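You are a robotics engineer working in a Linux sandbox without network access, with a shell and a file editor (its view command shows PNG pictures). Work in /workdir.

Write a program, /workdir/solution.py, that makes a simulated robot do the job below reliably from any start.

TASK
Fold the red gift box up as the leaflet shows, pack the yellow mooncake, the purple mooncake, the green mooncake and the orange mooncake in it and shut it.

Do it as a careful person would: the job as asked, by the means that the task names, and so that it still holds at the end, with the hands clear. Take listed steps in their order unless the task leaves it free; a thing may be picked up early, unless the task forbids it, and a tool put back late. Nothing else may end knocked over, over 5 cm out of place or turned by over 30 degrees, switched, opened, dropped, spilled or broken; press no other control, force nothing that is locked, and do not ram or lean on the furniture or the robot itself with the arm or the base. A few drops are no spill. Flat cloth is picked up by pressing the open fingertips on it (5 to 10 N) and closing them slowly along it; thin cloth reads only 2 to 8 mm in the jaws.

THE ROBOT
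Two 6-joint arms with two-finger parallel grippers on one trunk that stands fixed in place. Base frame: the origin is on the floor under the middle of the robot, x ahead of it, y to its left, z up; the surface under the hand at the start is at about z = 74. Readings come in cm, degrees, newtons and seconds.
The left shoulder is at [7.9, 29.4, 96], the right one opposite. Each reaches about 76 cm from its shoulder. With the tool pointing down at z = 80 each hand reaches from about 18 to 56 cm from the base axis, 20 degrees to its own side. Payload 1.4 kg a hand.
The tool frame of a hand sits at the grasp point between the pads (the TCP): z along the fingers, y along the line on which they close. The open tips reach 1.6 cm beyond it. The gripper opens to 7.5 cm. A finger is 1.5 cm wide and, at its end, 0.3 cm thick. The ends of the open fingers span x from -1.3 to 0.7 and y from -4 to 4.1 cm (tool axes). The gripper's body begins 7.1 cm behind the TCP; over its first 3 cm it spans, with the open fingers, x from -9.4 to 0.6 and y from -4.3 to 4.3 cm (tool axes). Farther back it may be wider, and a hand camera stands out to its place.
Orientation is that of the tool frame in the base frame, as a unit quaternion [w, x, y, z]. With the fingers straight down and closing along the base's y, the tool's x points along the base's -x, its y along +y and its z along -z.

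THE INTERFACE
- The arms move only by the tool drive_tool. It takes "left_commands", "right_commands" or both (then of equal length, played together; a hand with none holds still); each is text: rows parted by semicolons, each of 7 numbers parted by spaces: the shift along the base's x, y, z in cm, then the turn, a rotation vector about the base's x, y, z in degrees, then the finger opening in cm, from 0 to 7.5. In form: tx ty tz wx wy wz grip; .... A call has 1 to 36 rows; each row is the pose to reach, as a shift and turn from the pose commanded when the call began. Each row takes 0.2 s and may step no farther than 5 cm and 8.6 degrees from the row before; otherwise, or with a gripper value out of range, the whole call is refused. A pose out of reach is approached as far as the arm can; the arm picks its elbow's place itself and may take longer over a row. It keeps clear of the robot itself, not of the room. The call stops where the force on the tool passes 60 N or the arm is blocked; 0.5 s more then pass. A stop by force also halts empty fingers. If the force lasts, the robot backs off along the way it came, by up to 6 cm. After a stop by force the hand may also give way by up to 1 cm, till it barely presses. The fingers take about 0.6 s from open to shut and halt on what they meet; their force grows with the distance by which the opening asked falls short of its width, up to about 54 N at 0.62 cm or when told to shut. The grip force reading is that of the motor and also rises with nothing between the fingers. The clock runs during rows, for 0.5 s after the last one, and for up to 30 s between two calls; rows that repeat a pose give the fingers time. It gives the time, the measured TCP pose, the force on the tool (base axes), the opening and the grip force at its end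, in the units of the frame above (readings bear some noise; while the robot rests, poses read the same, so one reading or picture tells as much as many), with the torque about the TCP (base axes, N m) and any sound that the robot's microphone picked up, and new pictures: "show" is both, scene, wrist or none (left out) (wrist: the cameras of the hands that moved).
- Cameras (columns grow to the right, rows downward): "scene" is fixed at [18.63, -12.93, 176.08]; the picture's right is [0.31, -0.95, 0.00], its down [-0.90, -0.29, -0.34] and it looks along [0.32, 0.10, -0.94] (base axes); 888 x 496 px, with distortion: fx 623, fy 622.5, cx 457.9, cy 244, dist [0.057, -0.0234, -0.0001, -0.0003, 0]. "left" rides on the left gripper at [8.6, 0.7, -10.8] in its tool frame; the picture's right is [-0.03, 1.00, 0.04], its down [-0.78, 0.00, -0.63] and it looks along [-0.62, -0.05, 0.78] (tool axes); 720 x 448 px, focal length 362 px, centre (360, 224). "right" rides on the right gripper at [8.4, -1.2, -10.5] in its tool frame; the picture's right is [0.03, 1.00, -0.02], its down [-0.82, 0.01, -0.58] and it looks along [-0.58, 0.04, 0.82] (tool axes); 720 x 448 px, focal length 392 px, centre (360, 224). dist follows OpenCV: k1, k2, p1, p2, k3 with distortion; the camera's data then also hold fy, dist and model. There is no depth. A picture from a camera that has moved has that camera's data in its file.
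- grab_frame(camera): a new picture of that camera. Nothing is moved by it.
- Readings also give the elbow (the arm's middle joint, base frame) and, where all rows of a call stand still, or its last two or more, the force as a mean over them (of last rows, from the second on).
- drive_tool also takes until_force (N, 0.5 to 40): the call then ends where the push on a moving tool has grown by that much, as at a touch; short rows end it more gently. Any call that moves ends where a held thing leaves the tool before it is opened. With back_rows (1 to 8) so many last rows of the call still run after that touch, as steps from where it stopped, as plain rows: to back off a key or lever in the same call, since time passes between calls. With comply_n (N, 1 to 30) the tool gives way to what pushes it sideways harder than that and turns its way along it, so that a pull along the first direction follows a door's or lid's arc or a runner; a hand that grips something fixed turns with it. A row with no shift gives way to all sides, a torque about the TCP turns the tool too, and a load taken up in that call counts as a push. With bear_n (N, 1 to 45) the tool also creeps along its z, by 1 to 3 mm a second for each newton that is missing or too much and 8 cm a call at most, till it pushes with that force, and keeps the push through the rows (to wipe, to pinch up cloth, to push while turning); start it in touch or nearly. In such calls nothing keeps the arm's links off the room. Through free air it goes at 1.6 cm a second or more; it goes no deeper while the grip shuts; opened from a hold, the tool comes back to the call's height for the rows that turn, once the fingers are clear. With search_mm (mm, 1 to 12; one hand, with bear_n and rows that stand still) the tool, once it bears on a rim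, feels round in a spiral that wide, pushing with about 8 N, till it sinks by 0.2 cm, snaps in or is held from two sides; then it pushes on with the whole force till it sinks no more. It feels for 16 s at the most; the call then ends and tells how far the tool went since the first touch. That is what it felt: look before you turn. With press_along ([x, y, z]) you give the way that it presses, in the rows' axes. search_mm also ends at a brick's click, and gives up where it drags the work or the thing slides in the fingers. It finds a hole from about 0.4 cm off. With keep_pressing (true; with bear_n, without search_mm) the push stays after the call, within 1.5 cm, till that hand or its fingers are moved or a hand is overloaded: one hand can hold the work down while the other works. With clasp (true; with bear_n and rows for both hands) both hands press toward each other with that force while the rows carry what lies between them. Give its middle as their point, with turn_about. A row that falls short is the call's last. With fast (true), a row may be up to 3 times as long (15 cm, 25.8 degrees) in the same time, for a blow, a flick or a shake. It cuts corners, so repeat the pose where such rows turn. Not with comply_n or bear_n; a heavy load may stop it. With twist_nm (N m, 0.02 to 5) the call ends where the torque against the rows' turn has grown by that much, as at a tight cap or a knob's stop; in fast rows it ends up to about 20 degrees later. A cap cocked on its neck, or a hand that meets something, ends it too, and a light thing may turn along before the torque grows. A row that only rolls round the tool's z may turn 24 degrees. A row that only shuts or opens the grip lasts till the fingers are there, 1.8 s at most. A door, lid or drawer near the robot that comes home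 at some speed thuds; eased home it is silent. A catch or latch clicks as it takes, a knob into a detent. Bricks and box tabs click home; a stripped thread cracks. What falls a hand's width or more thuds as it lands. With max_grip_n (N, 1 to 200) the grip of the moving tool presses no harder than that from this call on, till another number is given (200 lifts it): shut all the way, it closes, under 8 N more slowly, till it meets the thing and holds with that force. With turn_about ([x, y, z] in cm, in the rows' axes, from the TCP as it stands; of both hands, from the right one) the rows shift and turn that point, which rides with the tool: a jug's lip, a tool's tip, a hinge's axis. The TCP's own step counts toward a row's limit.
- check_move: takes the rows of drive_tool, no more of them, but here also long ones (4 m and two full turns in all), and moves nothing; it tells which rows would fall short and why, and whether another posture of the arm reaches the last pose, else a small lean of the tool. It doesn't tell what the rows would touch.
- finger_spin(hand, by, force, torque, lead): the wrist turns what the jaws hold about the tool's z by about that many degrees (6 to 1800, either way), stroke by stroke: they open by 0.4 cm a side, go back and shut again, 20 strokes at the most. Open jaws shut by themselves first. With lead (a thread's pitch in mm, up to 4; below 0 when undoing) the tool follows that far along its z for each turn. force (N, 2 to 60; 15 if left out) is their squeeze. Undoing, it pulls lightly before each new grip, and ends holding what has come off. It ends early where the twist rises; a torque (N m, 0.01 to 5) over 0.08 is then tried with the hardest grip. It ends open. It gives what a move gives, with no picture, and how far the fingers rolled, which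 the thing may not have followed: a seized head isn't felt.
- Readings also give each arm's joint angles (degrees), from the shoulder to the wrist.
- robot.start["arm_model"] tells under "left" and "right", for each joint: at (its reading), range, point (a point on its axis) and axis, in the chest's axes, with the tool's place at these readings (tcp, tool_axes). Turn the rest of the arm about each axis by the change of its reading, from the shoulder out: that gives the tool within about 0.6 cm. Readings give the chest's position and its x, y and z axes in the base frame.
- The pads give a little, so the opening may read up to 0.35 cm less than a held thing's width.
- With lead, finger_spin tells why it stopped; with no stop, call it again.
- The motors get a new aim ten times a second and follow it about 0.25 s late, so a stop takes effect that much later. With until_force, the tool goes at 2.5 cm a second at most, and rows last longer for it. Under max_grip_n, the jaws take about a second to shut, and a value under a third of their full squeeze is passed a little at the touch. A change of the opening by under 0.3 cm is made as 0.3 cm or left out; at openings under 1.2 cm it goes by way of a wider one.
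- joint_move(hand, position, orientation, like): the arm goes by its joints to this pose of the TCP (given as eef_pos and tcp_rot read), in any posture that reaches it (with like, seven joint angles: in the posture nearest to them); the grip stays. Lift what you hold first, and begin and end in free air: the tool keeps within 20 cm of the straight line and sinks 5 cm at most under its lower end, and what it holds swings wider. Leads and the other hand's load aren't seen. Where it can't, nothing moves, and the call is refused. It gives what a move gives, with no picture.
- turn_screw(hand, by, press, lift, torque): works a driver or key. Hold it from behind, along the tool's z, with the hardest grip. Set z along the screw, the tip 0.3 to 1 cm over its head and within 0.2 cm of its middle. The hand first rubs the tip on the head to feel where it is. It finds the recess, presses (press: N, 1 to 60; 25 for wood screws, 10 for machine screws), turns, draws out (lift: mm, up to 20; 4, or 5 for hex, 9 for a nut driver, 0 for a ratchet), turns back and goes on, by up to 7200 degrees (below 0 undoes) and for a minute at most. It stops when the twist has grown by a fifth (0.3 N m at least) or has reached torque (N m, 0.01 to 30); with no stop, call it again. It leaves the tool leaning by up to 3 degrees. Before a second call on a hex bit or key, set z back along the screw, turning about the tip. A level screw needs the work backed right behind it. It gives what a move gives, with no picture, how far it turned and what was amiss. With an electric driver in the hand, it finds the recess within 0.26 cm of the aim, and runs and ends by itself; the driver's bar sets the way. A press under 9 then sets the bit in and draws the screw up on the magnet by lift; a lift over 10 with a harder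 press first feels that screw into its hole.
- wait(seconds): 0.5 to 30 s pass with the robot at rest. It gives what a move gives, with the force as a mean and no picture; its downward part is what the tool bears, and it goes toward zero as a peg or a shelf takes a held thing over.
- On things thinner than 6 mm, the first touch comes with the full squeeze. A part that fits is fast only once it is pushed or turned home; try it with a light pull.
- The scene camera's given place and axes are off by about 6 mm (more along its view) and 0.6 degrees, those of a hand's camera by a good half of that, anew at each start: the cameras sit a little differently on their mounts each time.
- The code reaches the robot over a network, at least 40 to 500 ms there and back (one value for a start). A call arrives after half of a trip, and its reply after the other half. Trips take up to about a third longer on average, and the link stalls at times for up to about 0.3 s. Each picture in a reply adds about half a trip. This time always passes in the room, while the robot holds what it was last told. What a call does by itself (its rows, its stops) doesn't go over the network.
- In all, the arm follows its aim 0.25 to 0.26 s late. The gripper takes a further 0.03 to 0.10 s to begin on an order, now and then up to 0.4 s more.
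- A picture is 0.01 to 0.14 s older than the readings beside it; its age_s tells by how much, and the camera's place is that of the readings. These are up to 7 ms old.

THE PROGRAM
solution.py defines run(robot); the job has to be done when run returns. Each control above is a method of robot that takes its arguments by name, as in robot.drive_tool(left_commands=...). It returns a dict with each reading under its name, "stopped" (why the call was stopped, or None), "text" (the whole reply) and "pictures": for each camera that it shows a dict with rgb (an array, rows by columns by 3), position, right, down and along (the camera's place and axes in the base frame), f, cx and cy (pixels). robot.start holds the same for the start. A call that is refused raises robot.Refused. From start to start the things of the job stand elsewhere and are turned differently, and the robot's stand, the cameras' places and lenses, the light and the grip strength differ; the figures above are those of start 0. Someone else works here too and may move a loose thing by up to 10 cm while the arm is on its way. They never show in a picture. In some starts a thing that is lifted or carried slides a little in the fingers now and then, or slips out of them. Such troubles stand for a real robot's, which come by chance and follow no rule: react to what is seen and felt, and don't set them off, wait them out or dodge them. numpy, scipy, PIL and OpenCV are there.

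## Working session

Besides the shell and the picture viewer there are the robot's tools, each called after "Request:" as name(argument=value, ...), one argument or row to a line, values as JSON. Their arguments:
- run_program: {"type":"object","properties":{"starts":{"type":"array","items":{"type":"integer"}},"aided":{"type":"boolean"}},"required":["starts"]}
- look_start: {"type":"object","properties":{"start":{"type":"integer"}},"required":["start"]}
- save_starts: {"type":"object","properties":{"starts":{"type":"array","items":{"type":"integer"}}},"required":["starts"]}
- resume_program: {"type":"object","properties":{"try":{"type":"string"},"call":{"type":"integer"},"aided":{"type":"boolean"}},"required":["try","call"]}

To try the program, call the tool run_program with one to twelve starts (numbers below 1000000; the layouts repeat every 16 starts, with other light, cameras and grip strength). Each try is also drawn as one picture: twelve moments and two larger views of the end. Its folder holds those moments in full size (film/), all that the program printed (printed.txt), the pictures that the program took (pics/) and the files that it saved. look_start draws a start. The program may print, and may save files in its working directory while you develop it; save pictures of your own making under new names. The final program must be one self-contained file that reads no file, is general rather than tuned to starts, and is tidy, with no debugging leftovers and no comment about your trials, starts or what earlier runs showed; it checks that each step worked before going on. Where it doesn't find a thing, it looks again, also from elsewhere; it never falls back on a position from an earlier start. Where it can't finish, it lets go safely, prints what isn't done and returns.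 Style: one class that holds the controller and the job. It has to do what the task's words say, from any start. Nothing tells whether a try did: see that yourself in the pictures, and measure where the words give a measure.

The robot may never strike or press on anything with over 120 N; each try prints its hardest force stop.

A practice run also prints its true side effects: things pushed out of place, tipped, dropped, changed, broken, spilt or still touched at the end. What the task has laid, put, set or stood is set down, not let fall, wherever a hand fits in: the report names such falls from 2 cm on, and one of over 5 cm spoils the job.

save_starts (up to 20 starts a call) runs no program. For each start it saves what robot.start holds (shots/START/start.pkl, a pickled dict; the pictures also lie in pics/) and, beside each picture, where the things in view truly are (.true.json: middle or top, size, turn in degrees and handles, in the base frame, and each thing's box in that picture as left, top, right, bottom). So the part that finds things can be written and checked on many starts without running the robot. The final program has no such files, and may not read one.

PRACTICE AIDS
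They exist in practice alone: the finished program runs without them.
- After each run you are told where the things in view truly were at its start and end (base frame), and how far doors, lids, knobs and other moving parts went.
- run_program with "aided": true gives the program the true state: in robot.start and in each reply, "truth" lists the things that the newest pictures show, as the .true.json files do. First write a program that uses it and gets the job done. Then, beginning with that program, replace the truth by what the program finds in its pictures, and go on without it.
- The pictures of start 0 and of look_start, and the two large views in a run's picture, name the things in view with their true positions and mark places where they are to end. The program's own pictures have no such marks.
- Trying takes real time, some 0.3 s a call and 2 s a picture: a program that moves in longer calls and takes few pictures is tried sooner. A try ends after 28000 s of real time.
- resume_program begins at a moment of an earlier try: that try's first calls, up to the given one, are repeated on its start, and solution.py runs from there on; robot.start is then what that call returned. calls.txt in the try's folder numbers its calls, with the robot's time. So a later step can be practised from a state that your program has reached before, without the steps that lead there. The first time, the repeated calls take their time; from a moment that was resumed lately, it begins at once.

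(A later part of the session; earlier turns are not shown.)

```bash
cd /workdir && cat src/a_head.py
```

```text
"""Folds a roll-end gift box from its flat blank, packs four mooncakes and shuts the lid.

Lengths are in cm and angles in degrees.  The box frame has its origin on the table under the
middle of the box floor, X toward the lid and Y to the left.  Hand poses are those of the point
between the fingertips.  They are written for the left hand and mirrored for the right one.
"""
import re
from collections import namedtuple

import cv2
import numpy as np
from scipy.spatial import cKDTree
from scipy.spatial.distance import cdist
from scipy.spatial.transform import Rotation

X, Y, Z = np.eye(3)
SIDE = {'left': 1, 'right': -1}
OTHER = {'left': 'right', 'right': 'left'}
CAKE_HUES = {'yellow': 47, 'purple': 280, 'green': 135, 'orange': 26}
CAKE_HEIGHT = 2.4
CAKE_GRIP = 4       # N; well under what dents a cake
SLOPES = (22, 42)   # of the fingers, to pass the front wall and the open lid with a cake
LEAFLET_HALF, LEAFLET_LENGTH, LEAFLET_LEAN = 21, 29.7, 27

# A waypoint; what is left out stays as it was.  `push` is the force that the fingertips exert.
Way = namedtuple('Way', 'at axes grip push', defaults=(None,) * 4)


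def turn(vector):
    """Rotation matrix of a rotation vector."""
    return cv2.Rodrigues(np.radians(np.asarray(vector, float)))[0]


def turn_of(matrix):
    """Rotation vector of a rotation matrix."""
    return Rotation.from_matrix(matrix).as_rotvec(degrees=True)


def sin(angle):
    return np.sin(np.radians(angle))


def cos(angle):
    return np.cos(np.radians(angle))


def bearing(x, y):
    return np.degrees(np.arctan2(y, x))


def wrap(angle, period=360):
    return (angle + period / 2) % period - period / 2


def tool(yaw=0, ahead=0, inward=0):
    """Tool axes: fingers down, tipped away from the camera, tipped to the right, then yawed."""
    return turn(Z * yaw) @ turn(-X * inward) @ turn(-Y * ahead) @ DOWN


def beads(start, end, radii, count):
    """A row of spheres, each as x, y, z, radius."""
    return np.c_[np.linspace(start, end, count), np.linspace(*radii, count)]


# ---------------------------------------------------------------------------- the arm

DOWN = np.diag([-1., 1, -1])
UPPER_ARM, FOREARM, WRIST_LINK = 26.4, np.array([24.5, 0, 6]), 7.4
WRIST_TO_TIP, TCP_TO_TIP = np.array([4.4, 0, 18.23]), 1.6
LOWEST = np.array([-146, -86, -72, -176, -86, -115.])
HIGHEST = np.array([146, 116, 83, -3, 86, 115.])
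STIFFNESS = np.array([80, 80, 80, 10, 10, 10.])        # N m per radian

FINGER = np.vstack([beads([.3, .2, -.25], [-.6, 1.2, -6.6], (.25, 1.2), 8),
                    beads([-.4, .2, -.25], [-5, 1, -5.4], (.25, 1), 8),
                    beads([-1.2, .5, -2.6], [-2.8, 1.2, -6.6], (.5, 1.2), 3),
                    beads([-4.6, 1.1, -6.9], [-8.3, 1.1, -6.9], (1.1, 1.1), 3)])
FINGER_EDGES = np.array([[x, k * (.35 + .28 * up), -up] for up in np.arange(0, 6.1, .25)
                         for x in (.55, -.65 - up) for k in (1, -1)])
PALM = np.vstack([beads([x, -3.2, -9], [x, 3.2, -9], (1.2, 1.2), 4) for x in (-.6, -3.1, -5.7, -8.2)]
                 + [beads([-4.4, 0, -12.1], [-4.4, 0, -19.6], (3, 3), 4),
                    beads([0, .3, -13.3], [7, .9, -13.3], (.8, .8), 5), [[9, 1, -13.3, 2]]])
HEEL = np.array([.6, 0, -8.7])                         # the palm's edge on the camera's side
WRIST = np.array([[8, 0, -7.4, 3.4], [6, 0, -7.4, 3.4], [3, 0, -3, 3], [0, -1, 0, 3.6], [0, 1, 0, 3.6]])
LOWER_LINK = beads([3, 0, 6], [22, 0, 6], (3.3, 3), 7)
UPPER_LINK = beads([0, 0, 10], [0, 0, UPPER_ARM], (4.2, 4.5), 5)
TRUNK = np.array([[-9, -42.7, 77.5], [16.6, 42.7, 85.8]])


def shoulder(hand):
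    return np.array([6, 30 * SIDE[hand], 96.])


def links(hand, joints):
    """Origin and axes of the upper arm, the forearm, the wrist and the fingertips."""
    swing = turn(Z * joints[0])
    upper, fore, wrist = (swing @ turn(Y * pitch) for pitch in np.cumsum(joints[1:4]))
    axes = wrist @ turn(X * joints[4]) @ turn(Z * joints[5]) @ DOWN
    root = shoulder(hand) + 2 * swing[:, 0]
    elbow = root + UPPER_ARM * upper[:, 2]
    knuckle = elbow + fore @ FOREARM
    tip = knuckle - WRIST_LINK * wrist[:, 2] + axes @ WRIST_TO_TIP
    return (root, upper), (elbow, fore), (knuckle, wrist), (tip, axes)


def jacobian(hand, joints):
    """Motion of the fingertips (shift, then turn) per radian of each joint."""
    (root, upper), (elbow, _), (knuckle, wrist), (tip, axes) = links(hand, joints)
    centre = tip - axes @ WRIST_TO_TIP
    about = np.array([Z, upper[:, 1], upper[:, 1], upper[:, 1], wrist[:, 0], -axes[:, 2]])
    arms = tip - np.array([shoulder(hand), root, elbow, knuckle, centre, centre])
    return np.c_[np.cross(about, arms), about].T


def solve_arm(hand, tip, axes, offsets=0):
    """Motor angles for a fingertip pose; at the joints' limits the place counts more than the axes."""
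    centre = tip - axes @ WRIST_TO_TIP - shoulder(hand)
    swing = bearing(*centre[:2])
    m = turn(-Z * swing) @ axes @ DOWN
    pitch = bearing(m[2, 2], m[0, 2])
    out = np.hypot(*centre[:2]) - 2 + WRIST_LINK * sin(pitch)
    up = centre[2] + WRIST_LINK * cos(pitch)
    fore = np.linalg.norm(FOREARM)
    bend = (out ** 2 + up ** 2 - UPPER_ARM ** 2 - fore ** 2) / (2 * UPPER_ARM * fore)
    bend = np.degrees(np.arccos(np.clip(bend, -1, 1)))
    lift = bearing(up, out) - bearing(UPPER_ARM + fore * cos(bend), fore * sin(bend))
    elbow = bend - 90 + bearing(FOREARM[0], FOREARM[2])
    exact = np.array([swing, lift, elbow, pitch - lift - elbow,
                      -bearing(np.hypot(*m[1, :2]), m[1, 2]), bearing(m[1, 1], m[1, 0])]) - offsets
    joints = np.clip(exact, LOWEST, HIGHEST)
    if (joints == exact).all():
        return joints
    weight = np.array([1, 1, 1, 3, 3, 3.])
    for _ in range(15):
        at, has = links(hand, joints + offsets)[3]
        miss = np.r_[tip - at, cv2.Rodrigues(axes @ has.T)[0][:, 0]] * weight
        slope = jacobian(hand, joints + offsets) * weight[:, None]
        for _ in range(3):
            step = np.degrees(np.linalg.solve(slope.T @ slope + .3 * np.eye(6), slope.T @ miss))
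            slope[:, ((joints <= LOWEST) & (step < 0)) | ((joints >= HIGHEST) & (step > 0))] = 0
        joints = np.clip(joints + step / max(1, np.abs(step).max() / 15), LOWEST, HIGHEST)
        if np.abs(step).max() < .05:
            break
    return joints


# ---------------------------------------------------------------------------- the blank

CARD = .3
FLOOR_X, FLOOR_Y, WALL = 6.4, 9.8, 6.3
EAR_Y, EAR, WALL_TOP, FLAP = 9.5, 6., .7, 13.1
LID_Y, LID, WING, TUCK = 8.76, 12.5, 5.35, 5.8
RIDGE = FLOOR_X + WALL + LID
SPRING = .022       # N cm for each cm of a crease and each degree beyond its angle of rest
Panel = namedtuple('Panel', 'parent pivot axis outline')


def set_after(angle):
    """The angle to which a crease springs back after it has been held at this one."""
    return .62 * (angle - 10)


def cut_blank():
    """The panels as they lie flat, each hinged to its parent."""
    panels = {}

    def add(name, parent, pivot, away, outline):
        panels[name] = Panel(parent, np.array([*pivot, CARD / 2]), np.cross(away, Z), np.array(outline))

    def both(half):
        return half + [(x, -y) for x, y in reversed(half)]

    top, end = FLOOR_X + WALL, FLOOR_X + WALL + LID
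    add('floor', None, (0, 0), X, both([(-FLOOR_X, FLOOR_Y), (FLOOR_X, FLOOR_Y)]))
    for wall, e in (('front', -1), ('back', 1)):
        add(wall + ' wall', 'floor', (e * FLOOR_X, 0), e * X, both([(e * FLOOR_X, EAR_Y), (e * top, EAR_Y)]))
    add('lid', 'back wall', (top, 0), X, both([(top, LID_Y), (end, LID_Y)]))
    corner = [(end + TUCK - 2.8 + 2.8 * sin(a), 5.45 + 2.8 * cos(a)) for a in (0, 30, 60, 90)]
    add('tuck flap', 'lid', (end, 0), X, both([(end, 8.25)] + corner))
    ear = np.array([(6.7, EAR_Y), (6.7, EAR_Y + EAR), (10.8, EAR_Y + EAR), (12.2, 13.2), (12.4, EAR_Y)])
    wing = np.array([(13, LID_Y), (13.2, 9.7), (13.9, 10.9), (15.2, 12.3),
                     (18.1, LID_Y + WING), (22.6, LID_Y + WING), (24.6, LID_Y)])
    creases = FLOOR_Y + np.array([0, WALL, WALL + WALL_TOP, FLAP])
    strips = (('outer wall', FLOOR_X, FLOOR_X), ('wall top', 6.05, 6.05), ('inner wall', 6.05, 5.8))
    for side, k in SIDE.items():
        for wall, e in (('front', -1), ('back', 1)):
            add(f'{side} {wall} ear', wall + ' wall', (0, k * EAR_Y), k * Y, ear * (e, k))
        add(side + ' lid wing', 'lid', (0, k * LID_Y), k * Y, wing * (1, k))
        parent = 'floor'
        for (name, a, b), near, far in zip(strips, k * creases, k * creases[1:]):
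            add(f'{side} {name}', parent, (0, near), k * Y, [(-a, near), (-b, far), (b, far), (a, near)])
            parent = f'{side} {name}'
    return panels


def trace_rims(panels):
    """Each panel's bounding lines, and points on its rim: panel, x, y, outward normal, is it a cut."""
    bounds = np.tile([0, 0, 1.], (len(panels), 10, 1))
    points = []
    for i, panel in enumerate(panels.values()):
        for j, (a, b) in enumerate(zip(panel.outline, np.roll(panel.outline, -1, 0))):
            length = np.linalg.norm(b - a)
            normal = (b - a)[::-1] * (1, -1) / length
            normal *= np.sign(normal @ (a - panel.outline.mean(0)))
            bounds[i, j] = *normal, normal @ a
            count = max(1, int(length / .7))
            points += [(i, *(a + (b - a) * (n + .5) / count), *normal) for n in range(count)]
    points = np.array(points)
    points = points[(points[:, 1] > -12) | (np.abs(points[:, 2]) > 1.3)]       # not at the thumb notch
    beyond = points[:, 1:3] + .1 * points[:, 3:]
    joined = (bounds[..., :2] @ beyond.T < bounds[..., 2:]).all(1).any(0)
    return bounds, np.c_[points, ~joined]


def dot_faces(bounds, rim):
    """Points all over the panels: the panel of each, and its place on the flat blank."""
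    grid = np.mgrid[-13:32:1.2, -24:24:1.2].reshape(2, -1)
    panel, spot = np.nonzero((bounds[..., :2] @ grid < bounds[..., 2:]).all(1))
    return np.r_[panel, rim[:, 0].astype(int)], np.r_[grid.T[spot], rim[:, 1:3]]


PANELS = cut_blank()
NAMES = list(PANELS)
BOUNDS, RIM = trace_rims(PANELS)
FACES = dot_faces(BOUNDS, RIM)


def carried_by(name):
    """The panel and those on which it hangs."""
    return [name] + carried_by(PANELS[name].parent) if name else []


HANGS_ON = np.array([[other in carried_by(name) for other in NAMES[1:]] for name in NAMES])

# ---------------------------------------------------------------------------- what is estimated
# One vector holds the box (x, y, z, heading), its crease angles, and the errors of the arms
# (base shift and turn, joint offsets, tool turn), of the cameras' mounts and of the newest pictures.

CREASE = {name: 3 + i for i, name in enumerate(NAMES) if i}
ARM = {'left': slice(20, 35), 'right': slice(35, 50)}
MOUNT = {'left': slice(50, 56), 'right': slice(56, 62), 'scene': slice(62, 68)}
JITTER = {'left': slice(68, 74), 'right': slice(74, 80), 'scene': slice(80, 86)}
ARM_SPREAD = [.55] * 3 + [.6] * 3 + [.3, .4, .4, 2, 2, 2] + [.2] * 3
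MOUNT_SPREAD = [.35] * 3 + [.3] * 3
JITTER_SPREAD = [.08] * 3 + [.15] * 3
FIRST_SPREAD = np.array([3, 3, 1.5, 5] + [.1] * 16 + ARM_SPREAD * 2 + MOUNT_SPREAD * 2
                        + [.7, .7, 1.2, .7, .7, .7] + JITTER_SPREAD * 3)


def panel_frames(state):
    """For each panel, the turn and the shift that take it from the flat blank to its place."""
    turns, shifts = [turn(Z * state[3])], [state[:3]]
    for name in NAMES[1:]:
        panel = PANELS[name]
        parent = NAMES.index(panel.parent)
        fold = turn(panel.axis * state[CREASE[name]])
        turns.append(turns[parent] @ fold)
        shifts.append(shifts[parent] + turns[parent] @ (panel.pivot - fold @ panel.pivot))
    return np.array(turns), np.array(shifts)


def true_links(state, hand, motors):
    """The arm's links where they truly are at these motor angles."""
    error = state[ARM[hand]]
    base, foot = turn(error[3:6]), shoulder(hand)
    frames = [(foot + error[:3] + base @ (at - foot), base @ axes)
              for at, axes in links(hand, motors + error[6:12])]
    return frames[:3] + [(frames[3][0], frames[3][1] @ turn(error[12:]))]


def on_leaflet(pose, spots):
    """Points of the leaflet, given across (-1 to 1) and up its face (0 to 1)."""
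    x, y, z, heading = pose
    side, up = (spots * np.array([LEAFLET_HALF, LEAFLET_LENGTH])).T
    back = up * sin(LEAFLET_LEAN)
    return np.stack([x + back * cos(heading) - side * sin(heading), y + back * sin(heading) + side * cos(heading),
                     z + up * cos(LEAFLET_LEAN)], -1)


def project(picture, pose, points):
    """Pixels at which a camera with this pose sees the points."""
    seen = (points - pose[0]) @ pose[1]
    flat = seen[..., :2] / np.maximum(seen[..., 2:], .5)
    if 'dist' in picture:
        r = np.minimum((flat ** 2).sum(-1, keepdims=True), 2.5)
        k1, k2, _, _, k3 = picture['dist']
        flat = flat * (1 + r * (k1 + r * (k2 + r * k3)))
    return flat * (picture['f'], picture.get('fy', picture['f'])) + (picture['cx'], picture['cy'])


def sample(image, pixels):
    return cv2.remap(image, pixels.astype(np.float32), None, cv2.INTER_LINEAR)


def redness(rgb):
    smooth = cv2.GaussianBlur(rgb.astype(np.float32), (0, 0), .6)
    return (smooth[..., 0] - smooth[..., 1]) / (smooth[..., 0] + smooth[..., 1] + 12)


WORLD = np.zeros(4)
SIDE_WALL = ('outer wall', 'wall top', 'inner wall')
END = {'front': -1, 'back': 1}
LOOSE = 6       # a crease angle in more doubt than this is searched for over its whole range
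```

```bash
cd /workdir && cat src/b_see.py
```

```text
View = namedtuple('View', 'camera picture motors red free')
Square = namedtuple('Square', 'score place size hue')


class Unfinished(Exception):
    """A step that could not be done."""


class GiftBoxJob:
    """The controller of both arms and the job that they do."""

    def __init__(self, robot):
        self.robot = robot
        self.reading = robot.start
        self.state = np.zeros(len(FIRST_SPREAD))
        self.doubt = np.diag(FIRST_SPREAD ** 2)
        self.commanded = {hand: self.read_tcp(hand) for hand in SIDE}
        self.aim = {hand: self.motors(hand) for hand in SIDE}
        self.grip = dict.fromkeys(SIDE, 7.5)
        self.push = {hand: np.zeros(3) for hand in SIDE}
        self.contact = {hand: np.zeros(3) for hand in SIDE}     # where the hand bears its downward push
        self.drag = {hand: np.zeros(6) for hand in SIDE}
        self.trim = {hand: np.zeros(6) for hand in SIDE}
        self.adrift = set()
        self.idle = set(SIDE)
        self.red_level = {}
        self.leaflet = None
        self.table_front = None
        self.cake_size = 5.5
        self.cakes = {}
        self.carried = {}
        self.first = 'left'
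        self.clicks = 0
        self.locked = set()

    # ------------------------------------------------------------------------ readings

    def take(self, reading):
        self.reading = reading
        self.clicks += (reading.get('heard') or '').count('click')

    def read_tcp(self, hand):
        w, x, y, z = self.reading[hand + '_tcp_rot']
        return np.array(self.reading[hand + '_eef_pos']), Rotation.from_quat([x, y, z, w]).as_matrix()

    def motors(self, hand):
        q, k = self.reading[hand + '_joint angles'], SIDE[hand]
        return np.array([-k * q[0], q[1], q[3] - 90, q[4] - 90, k * (q[5] - 90), k * q[6]])

    def width(self, hand):
        return self.reading[hand + '_width']

    def angle(self, panel):
        return self.state[CREASE[panel]]

    def body(self, hand, motors=None, grip=None):
        """The arm as spheres, the fingers first."""
        motors = self.motors(hand) if motors is None else motors
        finger = FINGER + (0, (self.width(hand) if grip is None or hand in self.carried else grip) / 2, 0, 0)
        load = [(x, y, -.6 * x - .5, 1.3) for x in (-1.8, 1.8) for y in (-1.9, 1.9) if hand in self.carried]
        gripper = np.vstack([finger, finger * (1, -1, 1, 1), PALM * (1, SIDE[hand], 1, 1), *load])
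        parts = zip((gripper, WRIST, LOWER_LINK, UPPER_LINK), true_links(self.state, hand, motors)[::-1])
        return np.vstack([np.c_[part[:, :3] @ axes.T + at, part[:, 3]] for part, (at, axes) in parts])

    # ------------------------------------------------------------------------ seeing

    def camera_pose(self, state, view):
        picture = view.picture
        at = np.array(picture['position'], float)
        axes = np.array([picture['right'], picture['down'], picture['along']], float).T
        if view.camera in SIDE:
            read, read_axes = links(view.camera, view.motors)[3]
            tip, tip_axes = true_links(state, view.camera, view.motors)[3]
            fix = tip_axes @ read_axes.T
            at, axes = tip + fix @ (at - read), fix @ axes
        error = state[MOUNT[view.camera]] + state[JITTER[view.camera]]
        return at + axes @ error[:3], axes @ turn(error[3:])

    def view(self, camera, picture=None):
        """A picture with its map of red card (+1, else -1) and of where no arm is in the way."""
        picture = picture or self.robot.grab_frame(camera=camera)['pictures'][camera]
        red = redness(picture['rgb'])
        if camera not in self.red_level and (red > .33).mean() > (.005 if camera == 'scene' else .04):
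            self.red_level[camera] = np.median(red[red > .33])
        red = np.clip((red - self.red_level.get(camera, .43) + .1) / .06, -1, 1).astype(np.float32)
        view = View(camera, picture, self.motors(camera) if camera in SIDE else None, red, np.ones_like(red))
        pose = self.camera_pose(self.state, view)
        arms = np.vstack([self.body(hand) for hand in SIDE if hand != camera])
        for spheres, share in ((self.cake_spheres(), .01), (arms, 0)):
            depths = (spheres[:, :3] - pose[0]) @ pose[1][:, 2]
            for pixel, depth, radius in zip(project(picture, pose, spheres[:, :3]), depths, spheres[:, 3]):
                if depth > radius + 1:
                    cv2.circle(view.free, pixel.astype(int).tolist(), int(picture['f'] * (radius + .8) / depth), share, -1)
        if camera in SIDE:
            tip, axes = true_links(self.state, camera, view.motors)[3]
            finger = np.array([[.8, -.2, .3], [.8, .6, .3], [-1, -.2, .3], [-9, -.2, -5.6], [.8, -.2, -9],
                               [.8, 2.9, -6], [.8, 2.9, -9], [-9, 2.9, -6]]) + Y * self.width(camera) / 2
            palm = np.array([[x, y, z] for x in (-9, .8) for y in (-4.8, 4.8) for z in (-6.7, -14)])
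            for part in (finger, finger * (1, -1, 1), palm):
                hull = cv2.convexHull(project(picture, pose, part @ axes.T + tip).astype(np.int32))
                cv2.fillConvexPoly(view.free, hull, 0)
        return view

    def cake_spheres(self):
        spots = [(*(cake[:3] + turn(Z * cake[3]) @ (x, y, 1.2)), 1.3) for cake in self.cakes.values()
                 for x in (-1.9, 0, 1.9) for y in (-1.9, 0, 1.9)]
        return np.array(spots).reshape(-1, 4)

    def outline(self, view, pose, frames):
        """Rim points at which the camera should see red card end: panel, place, pixel, outward normal."""
        turns, shifts = frames
        eye = np.einsum('pji,pj->pi', turns, pose[0] - shifts)
        panel = RIM[:, 0].astype(int)
        facing = np.sign(eye[panel, 2:] - CARD / 2)
        points = np.einsum('pij,pj->pi', turns[panel], np.c_[RIM[:, 1:3], (1 + facing) * CARD / 2]) + shifts[panel]
        outward = np.einsum('pij,pj->pi', turns[panel, :, :2], RIM[:, 3:5])
        through = -facing * turns[panel, :, 2]
        pixel, along, within, behind = project(view.picture, pose, np.array(
            [points, points + .1 * np.cross(outward, through), points - outward, points + CARD * through]))
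        normal = (along - pixel)[:, ::-1] * (1, -1)
        normal /= np.linalg.norm(normal, axis=1, keepdims=True) + 1e-9
        face = ((pixel - within) * normal).sum(1)
        normal *= np.sign(face)[:, None]
        cut_shows = (RIM[:, 5] > 0) & (((behind - pixel) * normal).sum(1) > 2.2)
        depth = (points - pose[0]) @ pose[1][:, 2]
        keep = np.flatnonzero((np.abs(face) > 2) & (depth > 3) & (sample(view.free, pixel[None])[0] > .99))
        rays = points[keep] - pose[0]
        beside = rays + (normal[keep] @ pose[1][:, :2].T) * (.25 + depth[keep, None] * 2 / view.picture['f'])

        def first_hit(rays):
            local = rays @ turns
            reach = (CARD / 2 - eye[:, 2:]) / (local[..., 2] + 1e-9)
            spots = eye[:, None, :2] + local[..., :2] * reach[..., None]
            hit = (BOUNDS[..., :2] @ spots.transpose(0, 2, 1) < BOUNDS[..., 2:] + .05).all(1) & (reach > 0)
            hit &= np.arange(len(NAMES))[:, None] != panel[keep]
            return np.where(hit, reach, np.inf).min(0)

        keep = keep[(first_hit(rays) > 1) & (cut_shows[keep] | np.isinf(first_hit(beside)))]
        return panel[keep], points[keep], pixel[keep], normal[keep]

    @staticmethod
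    def find_edges(view, pixel, normal, reach):
        """How far along each normal the nearest end of red card lies, and whether there is one."""
        steps = np.arange(-reach - 3, reach + 4)
        lines = pixel[:, None] + normal[:, None] * steps[:, None]
        red = sample(view.red, lines)
        ends = ((red[:, 3:-3] > 0) & (red[:, 4:-2] <= 0) & (red[:, 1:-5] + red[:, 2:-4] > 1)
                & (sample(view.free, lines)[:, 5:-1] > .99))
        best = np.where(ends, np.abs(steps[3:-3]), 999).argmin(1)
        rows = np.arange(len(best))
        inner, outer = red[rows, best + 3], red[rows, best + 4]
        return steps[best + 3] + inner / np.maximum(inner - outer, 1e-3), ends[rows, best]

    def camera_slopes(self, view):
        """Shift and turn of the camera per unit of each estimated quantity."""
        at, axes = self.camera_pose(self.state, view)
        slopes = np.zeros((6, len(self.state)))
        for i in np.r_[MOUNT[view.camera], JITTER[view.camera], ARM.get(view.camera, slice(0))]:
            moved = self.state.copy()
            moved[i] += .1
            new_at, new_axes = self.camera_pose(moved, view)
            spin = np.linalg.solve(axes.T, new_axes.T).T
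            slopes[:, i] = np.r_[new_at - at, (spin - spin.T)[[2, 0, 1], [1, 2, 0]] / 2] * 10
        return slopes

    def fit(self, views, slopes, state, reaches):
        """Moves the estimate until the box's outline lies on the edges in the views."""
        prior = np.linalg.inv(self.doubt)
        before = np.where(np.diag(self.doubt) > LOOSE ** 2, state, self.state)
        state, known = state.copy(), prior
        for reach in reaches:
            turns, shifts = frames = panel_frames(state)
            hinges = np.array([turns[i] @ PANELS[name].axis for i, name in enumerate(NAMES)])[1:]
            pivots = np.array([turns[i] @ PANELS[name].pivot + shifts[i] for i, name in enumerate(NAMES)])[1:]
            rows, misses = [np.zeros((0, len(state)))], [np.zeros(0)]
            for view, slope in zip(views, slopes):
                at, axes = pose = self.camera_pose(state, view)
                panel, points, pixel, normal = self.outline(view, pose, frames)
                if not len(panel):
                    continue
                miss, found = self.find_edges(view, pixel, normal, reach)
                seen = (points - at) @ axes
                pull = (np.c_[normal, -(normal * seen[:, :2]).sum(1) / seen[:, 2]] @ axes.T
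                        * view.picture['f'] / seen[:, 2:])
                row = -np.c_[pull, np.cross(points - at, pull)] @ slope
                row[:, :3] = pull
                row[:, 3] = np.radians(np.cross(points - state[:3], pull)[:, 2])
                row[:, 4:20] = HANGS_ON[panel] * np.radians(np.cross(points, pull) @ hinges.T
                                                           + pull @ np.cross(pivots, hinges).T)
                rows.append(row[found])
                misses.append(miss[found])
            rows, misses, step = np.vstack(rows), np.concatenate(misses), np.zeros(len(state))
            for scale in (reach, reach / 2, reach / 3, reach / 3):
                weighted = rows.T / (1 + ((misses - rows @ step) / scale) ** 2) ** 2 / (reach / 2.5) ** 2
                known = prior + weighted @ rows
                step = np.linalg.solve(known, weighted @ misses + prior @ (before - state))
            state += step
        return state, known

    def agreement(self, views, state):
        """How well the views bear the estimate out: a score, and the share of the outline that is found."""
        turns, shifts = frames = panel_frames(state)
        score = found = expected = 0
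        for view in views:
            pose = self.camera_pose(state, view)
            _, _, pixel, normal = self.outline(view, pose, frames)
            if len(pixel):
                miss, there = self.find_edges(view, pixel, normal, 6)
                found += (there * np.exp(-(miss / 3) ** 2)).sum()
                expected += len(pixel)
            drawn = np.zeros(view.red[::4, ::4].shape, np.uint8)
            for panel, spin, shift in zip(PANELS.values(), turns, shifts):
                corners = project(view.picture, pose, panel.outline @ spin[:, :2].T + spin[:, 2] * CARD / 2 + shift)
                cv2.fillConvexPoly(drawn, (corners * 4).astype(np.int32), 1, shift=4)
            wrong = (drawn > 0) != (view.red[::4, ::4] > 0)
            cell = 4 * np.linalg.norm(pose[0] - state[:3]) / view.picture['f']
            score -= (wrong * view.free[::4, ::4]).sum() * cell ** 2
        return score + 1.5 * found - .5 * expected, found / max(expected, 30)

    def observe(self, *cameras, views=()):
        """Looks through the cameras and updates the estimate; tells the share of the outline that fits."""
        views = list(views) + [self.view(camera) for camera in cameras]
        for view in views:
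            self.forget(JITTER[view.camera], 0, JITTER_SPREAD)
            if view.camera in SIDE:
                self.doubt[ARM[view.camera], ARM[view.camera]] += np.eye(15) * .03 ** 2
        slopes = [self.camera_slopes(view) for view in views]
        spread = np.sqrt(np.diag(self.doubt))

        def rate(state):
            score, share = self.agreement(views, state)
            return score - np.minimum(((state - self.state)[:20] / spread[:20]) ** 2 * 3, 25).sum(), share

        def settle(state):
            state = self.fit(views, slopes, state, (40, 28, 18, 12, 8))[0]
            for i in 4 + np.flatnonzero(spread[4:20] > LOOSE):
                trials = np.tile(state, (40, 1))
                trials[1:, i] = np.linspace(-60 * ('ear' in NAMES[i - 3]), 130, 39)
                state = max(trials, key=rate)
            state, known = self.fit(views, slopes, state, (12, 8, 5, 4, 4))
            return (*rate(state), state, known)

        best = settle(self.state)
        for stray in np.vstack([np.eye(4)[[0, 1, 3]] * size for size in (1.5, -1.5, 3.5, -3.5)]):
            if best[1] > .72:
                break
            guess = self.state.copy()
            guess[:4] += stray * np.maximum(spread[:4], (1, 1, 0, 4))
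            best = max(best, settle(guess), key=lambda result: result[0])
        if best[1] > .4:
            self.state, self.doubt = best[2], np.linalg.inv(best[3])
        return best[1]

    def forget(self, part, value, spread):
        part = np.r_[part]
        self.state[part] = value
        self.doubt[part, :] = self.doubt[:, part] = 0
        self.doubt[part, part] = np.square(spread)

    def expect(self, angles=None, slide=.5, spread=12):
        """After a touch the box may have slid, and these creases should stand near these angles."""
        stirred = [4 * (abs(self.angle(name)) > 8 and name not in self.locked) for name in CREASE]
        self.doubt[:20, :20] += np.diag([slide, slide, 0, 4 * slide, *stirred]) ** 2
        for name, angle in (angles or {}).items():
            self.forget(CREASE[name], angle, spread)

    def find_blank(self, views):
        """A first guess of where the flat blank lies, from the views laid out on the table top."""
        ground = np.stack(np.meshgrid(np.arange(-30., 120), np.arange(-90., 90), 74.3, indexing='ij'), -1)[:, :, 0]
        plan = 0
        for view in views:
            pose = self.camera_pose(self.state, view)
            ahead = (ground - pose[0]) @ pose[1][:, 2] > 3
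            plan = plan + sample((view.red + .4) * view.free, project(view.picture, pose, ground)) * ahead
        matches = []
        for heading in range(-180, 180, 3):
            shape = np.zeros((75, 75), np.float32)
            for panel in PANELS.values():
                corners = panel.outline @ turn(Z * heading)[:2, :2].T + 37
                cv2.fillConvexPoly(shape, (corners[:, ::-1] * 16).astype(np.int32), 1, shift=4)
            shape = 1.5 * shape - .5 * cv2.dilate(shape, np.ones((7, 7)))
            _, score, _, (column, row) = cv2.minMaxLoc(cv2.matchTemplate(plan, shape, cv2.TM_CCORR))
            matches.append((score, *ground[row + 37, column + 37] - CARD * Z, heading))
        self.forget(slice(4), max(matches)[1:], FIRST_SPREAD[:4])

    def find_fingertips(self, views):
        """Corrects the mount of a hand's camera by where it sees the open fingertips."""
        hand, picture = views[-1].camera, views[-1].picture
        bright = cv2.GaussianBlur(np.max([v.picture['rgb'][..., 0] for v in views], 0).astype(np.float32), (0, 0), .8)
        corners = np.array([[.45, k * (self.width(hand) / 2 + .19), -.05] for k in (1, -1)])

        def expected(state):
            tip, axes = true_links(state, hand, views[-1].motors)[3]
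            return project(picture, self.camera_pose(state, views[-1]), corners @ axes.T + tip).ravel()

        self.forget(JITTER[hand], 0, JITTER_SPREAD)
        seen = []
        for left, top in expected(self.state).reshape(2, 2).astype(int) - 50:
            window = bright[top:top + 115, left:left + 100]
            dark, ground = np.percentile(window[-15:], 12), np.percentile(window[:25], 30)
            _, labels = cv2.connectedComponents((window < (dark + ground) / 2).astype(np.uint8))
            rows, columns = np.nonzero(labels == 1 + np.bincount(labels[-1], minlength=2)[1:].argmax())
            if ground < 1.6 * dark or not len(rows) or rows[0] == 0 or (rows < rows[0] + 3).sum() > 30:
                return False
            seen += [left + columns[rows < rows[0] + 3].mean(), top + rows[0] - .5]
        slope = np.zeros((4, len(self.state)))
        for i in np.r_[MOUNT[hand]]:
            slope[:, i] = (expected(self.state + .1 * np.eye(len(self.state))[i]) - expected(self.state)) * 10
        miss = seen - expected(self.state)
        weight = np.linalg.inv(slope @ self.doubt @ slope.T + np.eye(4) * 1.5)
        if miss @ weight @ miss > 25:
            return False
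        gain = self.doubt @ slope.T @ weight
        self.state = self.state + gain @ miss
        self.doubt = self.doubt - gain @ slope @ self.doubt
        return True

    def find_leaflet(self, views):
        """Finds the pale printed sheet that leans on its stand: the middle of its lower edge, and its heading."""
        x, y, off = np.mgrid[10:110:2., -80:81:2., -35:36:3.5].reshape(3, -1, 21, 1)
        poses = np.array([x, y, 0 * x + self.state[2], bearing(x, y) + off])
        rim = np.array([(side, up, 0, out) for side in np.linspace(-.9, .9, 8) for up, out in ((0, -1), (1, 1))]
                       + [(side, up, side, 0) for up in np.linspace(.08, .9, 7) for side in (-1, 1)])
        spots = rim[:, :2] - .05 * rim[:, 2:], rim[:, :2] + .05 * rim[:, 2:], np.mgrid[-.75:1:.5, .15:1:.25].reshape(2, -1).T
        score = 0
        for view in views:
            pose = self.camera_pose(self.state, view)
            inner, outer, face = (project(view.picture, pose, on_leaflet(poses, part)).reshape(len(x), -1, 2) for part in spots)
            pale = np.log(cv2.medianBlur(view.picture['rgb'], 5).min(2).astype(np.float32) + 10)
            ink = np.minimum(cv2.morphologyEx(pale, cv2.MORPH_GRADIENT, np.ones((21, 21))), .7)
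            step = np.clip(sample(pale, inner) - sample(pale, outer), -.1, .3)
            for gain in ((step - .1) * sample(view.free, inner) * sample(view.free, outer),
                         .3 * (sample(ink, face) - .5) * sample(view.free, face)):
                score = score + gain.reshape(len(x), 21, -1).sum(2)
        self.leaflet = poses.reshape(4, -1)[:, score.argmax()]

    def squares(self, view, middle, span, step, sizes, headings):
        """Square tops in the colour of a cake around a point, the clearest first."""
        pose, found = self.camera_pose(self.state, view), []
        image = np.log(view.picture['rgb'].astype(np.float32) + 15)
        grid = np.moveaxis(np.mgrid[-span:span:step, -span:span:step], 0, -1)
        length, margin = 2 * int(2.2 / step) + 1, max(1.5, .17 / step)
        for heading in headings:
            points = middle + grid @ turn(Z * heading)[:, :2].T
            pixels = project(view.picture, pose, points + CAKE_HEIGHT * Z)
            top = sample(image, pixels)
            shown = (sample(view.free, pixels) > 0) & ((points - pose[0]) @ pose[1][:, 2] > 5)
            shown = cv2.blur(shown.astype(np.float32), (int(6 / step),) * 2) > .85
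            bands = cv2.blur(top, (length, 1)), cv2.blur(top, (1, length))
            for size in sizes:
                inner, outer = (np.array([np.roll(band, k * round(size / 2 / step + out), axis)
                                          for axis, band in enumerate(bands) for k in (1, -1)]) for out in (-margin, margin))
                edges = np.minimum(np.linalg.norm(inner - outer, axis=-1), 1)
                blotches = np.linalg.norm(inner - inner.mean(0), axis=-1).mean(0)
                score = (1.6 * edges.min(0) + .4 * edges.mean(0) - 2 * blotches) * shown
                for i, j in np.argwhere((score > .28) & (score == cv2.dilate(score, np.ones((length, length))))):
                    colour = np.exp(np.median(inner[:, i, j], 0)) - 15
                    hue, saturation, _ = cv2.cvtColor(colour[None, None], cv2.COLOR_RGB2HSV)[0, 0]
                    stands_out = (inner - outer)[:, i, j, 0].min() > .03
                    if (70 < hue < 340 and saturation > .2) or (14 < hue <= 70 and saturation > .45 and stands_out):
                        found.append(Square(score[i, j], np.r_[points[i, j], heading], size, hue))
        found.sort(key=lambda square: -square.score)
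        return [square for i, square in enumerate(found)
                if all(np.linalg.norm(square.place[:2] - other.place[:2]) > 4 for other in found[:i])]
```

```bash
cd /workdir && cat src/c_move.py
```

```text
    # ------------------------------------------------------------------------ moving

    def frame(self, hand, place=None):
        """Origin and axes in which a hand's waypoints are given; the right hand's are mirrored."""
        place = self.state if place is None else place
        return np.array(place[:3]), turn(Z * place[3]) * (1, SIDE[hand], 1)

    def tip(self, hand, motors=None, place=None):
        """Where the fingertips are, in the terms of the hand's waypoints."""
        origin, frame = self.frame(hand, place)
        at, axes = true_links(self.state, hand, self.motors(hand) if motors is None else motors)[3]
        return frame.T @ (at - origin), frame.T @ axes * (1, SIDE[hand], 1)

    def solve(self, hand, way, place=None):
        """The motor angles that truly bring the fingertips to a waypoint."""
        origin, frame = self.frame(hand, place)
        error, foot = self.state[ARM[hand]], shoulder(hand)
        base = turn(error[3:6])
        at = foot + base.T @ (origin + frame @ way.at - foot - error[:3])
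        axes = base.T @ (frame @ way.axes * (1, SIDE[hand], 1)) @ turn(-error[12:])
        return solve_arm(hand, at, axes, error[6:12])

    def clearance(self, hand, motors, grip, obstacles, bare=0):
        """The arm's gaps to the cakes and the other arm, the box, the table, the trunk and the leaflet.

        The last `bare` cm of the fingers may touch the box and the table."""
        card, spheres = obstacles
        body = self.body(hand, motors, grip)
        at, radius = body[:, :3], body[:, 3]
        counts = np.r_[np.tile(-FINGER[:, 2] > bare, 2), np.ones(len(body) - 2 * len(FINGER), bool)]
        x, y, z = ((at - self.leaflet[:3]) @ turn(Z * self.leaflet[3])).T
        stand = np.c_[z * sin(LEAFLET_LEAN) - x * cos(LEAFLET_LEAN), np.abs(y) - LEAFLET_HALF,
                      z - LEAFLET_LENGTH * cos(LEAFLET_LEAN)] - 1
        gaps = [(cdist(at, spheres[:, :3]) - spheres[:, 3]).min(1) - radius,
                (card.query(at, distance_upper_bound=12)[0] - radius - CARD)[counts],
                (at[:, 2] - radius - self.state[2])[counts]]
        for outside in (np.maximum(TRUNK[0] - at, at - TRUNK[1]), stand):
            gaps.append(np.linalg.norm(np.maximum(outside, 0), axis=1) + np.minimum(outside.max(1), 0) - radius)
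        gaps[3] = np.r_[gaps[3], (np.linalg.norm(at - shoulder(hand) + 2 * Z, axis=1) - radius - 7)[:-len(UPPER_LINK)]]
        return np.array([gap.min() for gap in gaps])

    def obstacles(self, hand, state=None):
        turns, shifts = panel_frames(self.state if state is None else state)
        card = np.einsum('pij,pj->pi', turns[FACES[0], :, :2], FACES[1]) + shifts[FACES[0]]
        return cKDTree(card), np.vstack([self.body(OTHER[hand]), self.cake_spheres()])

    def room(self, hand, way, obstacles, bare=0, place=None):
        """How freely a hand takes a pose: its least gap, less what it misses the pose by."""
        motors = self.solve(hand, way, place)
        at, axes = self.tip(hand, motors, place)
        miss = 3 * np.linalg.norm(at - way.at) + np.linalg.norm(turn_of(axes @ way.axes.T)) / 5
        return min(self.clearance(hand, motors, way.grip, obstacles, bare).min(), 2) - miss

    def roomiest(self, hand, ways, bare=0, place=None):
        """The first of the poses that leave the most room."""
        obstacles = self.obstacles(hand)
        return max(ways, key=lambda way: round(self.room(hand, way, obstacles, bare, place), 1))

    def command(self, hand, motors, push):
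        """The pose to ask for: beyond the wanted one by what the soft joints stick, sag and bend."""
        slope = jacobian(hand, motors)
        friction = np.array([.3, .3 + .024 * np.linalg.norm(slope[:2, 0]), .9, 1.05, .85, 1])
        arm = links(hand, motors)[3][1] @ self.contact[hand]
        bent = np.degrees(slope.T @ np.r_[push + .6 * Z, np.cross(arm, push * Z)] / 100 / STIFFNESS)
        aim = motors + friction * self.drag[hand] + bent + self.trim[hand]
        tip, axes = links(hand, np.clip(aim, LOWEST - 2, HIGHEST + 2))[3]
        return tip - TCP_TO_TIP * axes[:, 2], axes

    def drive(self, hand, poses, **options):
        """One call through as many of the poses as it takes; tells how many are done and why it ended early."""
        origin, axes = self.commanded[hand]
        path, (at, spin) = [], self.commanded[hand]
        for i, (goal, goal_spin, grip) in enumerate(poses[:36]):
            shift, swing = goal - at, turn_of(goal_spin @ spin.T)
            count = 1 + int(max(np.linalg.norm(shift) / 4.8, np.linalg.norm(swing) / 8.4))
            path += [(at + shift * t, turn(swing * t) @ spin, grip, int(i + t)) for t in np.arange(1, count + 1) / count]
            at, spin = goal, goal_spin
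        path = path[:36]
        text = ';'.join(' '.join(f'{number:.3f}' for number in (*(at - origin), *turn_of(spin @ axes.T), grip))
                        for at, spin, grip, _ in path)
        self.take(self.robot.drive_tool(**{hand + '_commands': text}, **options))
        why = self.reading['stopped'] or ''.join(self.reading[key] for key in self.reading if 'out of reach' in key)
        if not why:
            self.commanded[hand] = path[-1][:2]
            return path[-1][3], ''
        for halted in SIDE if self.reading['stopped'] else [hand]:
            self.commanded[halted] = self.read_tcp(halted)
            self.adrift.add(halted)
        row = re.search(r'row (\d+)', why)
        return path[min(int(row[1]), len(path)) - 1][3] if row else 0, why

    def play(self, hand, rows, **options):
        """Drives a hand through rows of motor angles, opening and push (base axes)."""
        poses = []
        for motors, grip, push in rows:
            self.drag[hand] = np.clip(self.drag[hand] + (motors - self.aim[hand]) / .4, -1, 1)
            self.aim[hand], self.grip[hand], self.push[hand] = motors, grip, push
            poses.append((*self.command(hand, motors, push), grip))
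        stops = 0
        while poses:
            done, why = self.drive(hand, poses, **options)
            poses, stops = poses[done:], stops + bool(why)
            if stops > 3 or (self.reading['stopped'] and 'left the tool' not in why):
                self.aim[hand], self.push[hand] = self.motors(hand), np.zeros(3)
                raise Unfinished(f'the {hand} hand was stopped: {why}')
            if self.reading['stopped']:
                other = OTHER[hand]
                self.drive(other, [(*self.command(other, self.aim[other], self.push[other]), self.grip[other])])

    def settle(self, hand):
        """Takes up, in free air, what the joints have stayed off their aim."""
        for _ in range(4):
            miss = self.aim[hand] - self.motors(hand)
            if np.linalg.norm(jacobian(hand, self.aim[hand])[:3] @ np.radians(miss)) < .12:
                break
            drag = np.where(np.abs(miss) > .12, np.sign(miss), self.drag[hand])
            self.trim[hand] += np.clip(miss, -1, 1) * np.where(drag * self.drag[hand] > .6, .6, -.4)
            self.drag[hand] = np.where(drag * self.drag[hand] > .6, self.drag[hand], .8 * drag)
            self.play(hand, [(self.aim[hand], self.grip[hand], self.push[hand])])

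    def regain(self, hand):
        """After a stop the robot's commanded pose is unknown; a move by the joints sets it anew."""
        at, axes = self.command(hand, self.aim[hand], np.zeros(3))
        x, y, z, w = Rotation.from_matrix(axes).as_quat()
        self.reading = self.robot.joint_move(hand=hand, position=at.tolist(), orientation=[w, x, y, z],
                                             like=self.reading[hand + '_joint angles'])
        self.commanded[hand] = at, axes
        self.adrift.discard(hand)

    def rows(self, hand, ways, speed=1.5, place=None):
        """Rows along straight lines through the waypoints, at `speed` cm a row."""
        frame = self.frame(hand, place)[1]
        last = Way(*self.tip(hand, self.aim[hand], place), self.grip[hand], frame.T @ self.push[hand])
        rows = []
        for way in ways:
            way = Way(*(old if new is None else np.asarray(new, float) for old, new in zip(last, way)))
            shift, spin, gain = way.at - last.at, turn_of(way.axes @ last.axes.T), way.push - last.push
            count = 1 + int(max(np.linalg.norm(shift) / speed, np.linalg.norm(spin) / 6,
                                np.linalg.norm(gain) / 3, abs(way.grip - last.grip) / 2 / speed))
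            for t in np.arange(1, count + 1) / count:
                motors = self.solve(hand, Way(last.at + shift * t, turn(spin * t) @ last.axes), place)
                rows.append((motors, last.grip + (way.grip - last.grip) * t, frame @ (last.push + gain * t)))
            last = way
        return rows

    def move(self, hand, *ways, speed=1.5, place=None, **options):
        self.play(hand, self.rows(hand, ways, speed, place), **options)

    def follow(self, hand, ways):
        """Pushes card along the waypoints, step by step, and harder by as much as the fingertips lag."""
        extra = 0
        for way in ways:
            along = way.push / (np.linalg.norm(way.push) + 1e-9)
            self.move(hand, way._replace(push=way.push + extra * along), speed=.7)
            slope = jacobian(hand, self.aim[hand])[:3].T @ self.frame(hand)[1] @ along
            lag = (self.tip(hand, self.aim[hand])[0] - self.tip(hand)[0]) @ along
            extra = np.clip(extra + .8 * lag / max(.3, (slope ** 2 / STIFFNESS).sum() / 100), -2, 5)

    @staticmethod
    def sweep(hand, stops):
        """Evenly spaced motor angles through the stops."""
        path = []
        for a, b in zip(stops, stops[1:]):
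            rate = jacobian(hand, (a + b) / 2) @ np.radians(b - a)
            count = 1 + int(max(np.linalg.norm(rate[:3]) / 2.5, np.degrees(np.linalg.norm(rate[3:])) / 7,
                                np.abs(b - a).max() / 8))
            path += list(np.linspace(a, b, count + 1)[1:])
        return path

    def route(self, hand, goal, grip):
        """Motor angles through free air to the goal, and the least gaps once the hand is under way."""
        obstacles = self.obstacles(hand)
        ends, grips = (self.aim[hand], goal), (self.grip[hand], grip)
        poses = [links(hand, end)[3] for end in ends]
        wanted = [min(2, self.clearance(hand, *end, obstacles).min()) for end in zip(ends, grips)]
        chance = np.random.default_rng(0)
        best = None
        for attempt in range(60):
            lift = Z * (2 + attempt % 5 * 4) + chance.normal(size=(2, 3)) * min(attempt // 5 * 2, 7)
            vias = [solve_arm(hand, at + by, axes) for (at, axes), by in zip(poses, lift)] if attempt else []
            path = self.sweep(hand, [ends[0], *vias, ends[1]])
            path = [(motors, grips[2 * i + 2 > len(path)]) for i, motors in enumerate(path)]
            gaps = np.array([self.clearance(hand, *row, obstacles) for row in path])
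            steps = np.arange(len(path))
            short = np.minimum(2, np.minimum(wanted[0] + .3 * steps, wanted[1] + .3 * steps[::-1])) - gaps.min(1)
            cost = (np.maximum(short, 0) ** 2).sum() + .02 * len(path)
            if best is None or cost < best[0]:
                best = cost, path, gaps[len(path) // 3:].min(0)
            if short.max() < .3:
                break
        return best[1:]

    def travel(self, hand, way, place=None):
        """Brings the hand to a waypoint, round whatever stands between; an idle other hand makes way."""
        grip, goal = self.grip[hand] if way.grip is None else way.grip, self.solve(hand, way, place)
        self.idle.discard(hand)
        path, gaps = self.route(hand, goal, grip)
        if gaps[0] < 1.7 and OTHER[hand] in self.idle:
            self.park(OTHER[hand])
            path, gaps = self.route(hand, goal, grip)
        if gaps[[0, 2, 3]].min() < -1:
            raise Unfinished(f'the {hand} hand has no free way')
        self.trim[hand], self.contact[hand] = np.zeros(6), np.zeros(3)
        self.play(hand, [(*row, np.zeros(3)) for row in path])
        if hand in self.adrift:
            self.regain(hand)
```

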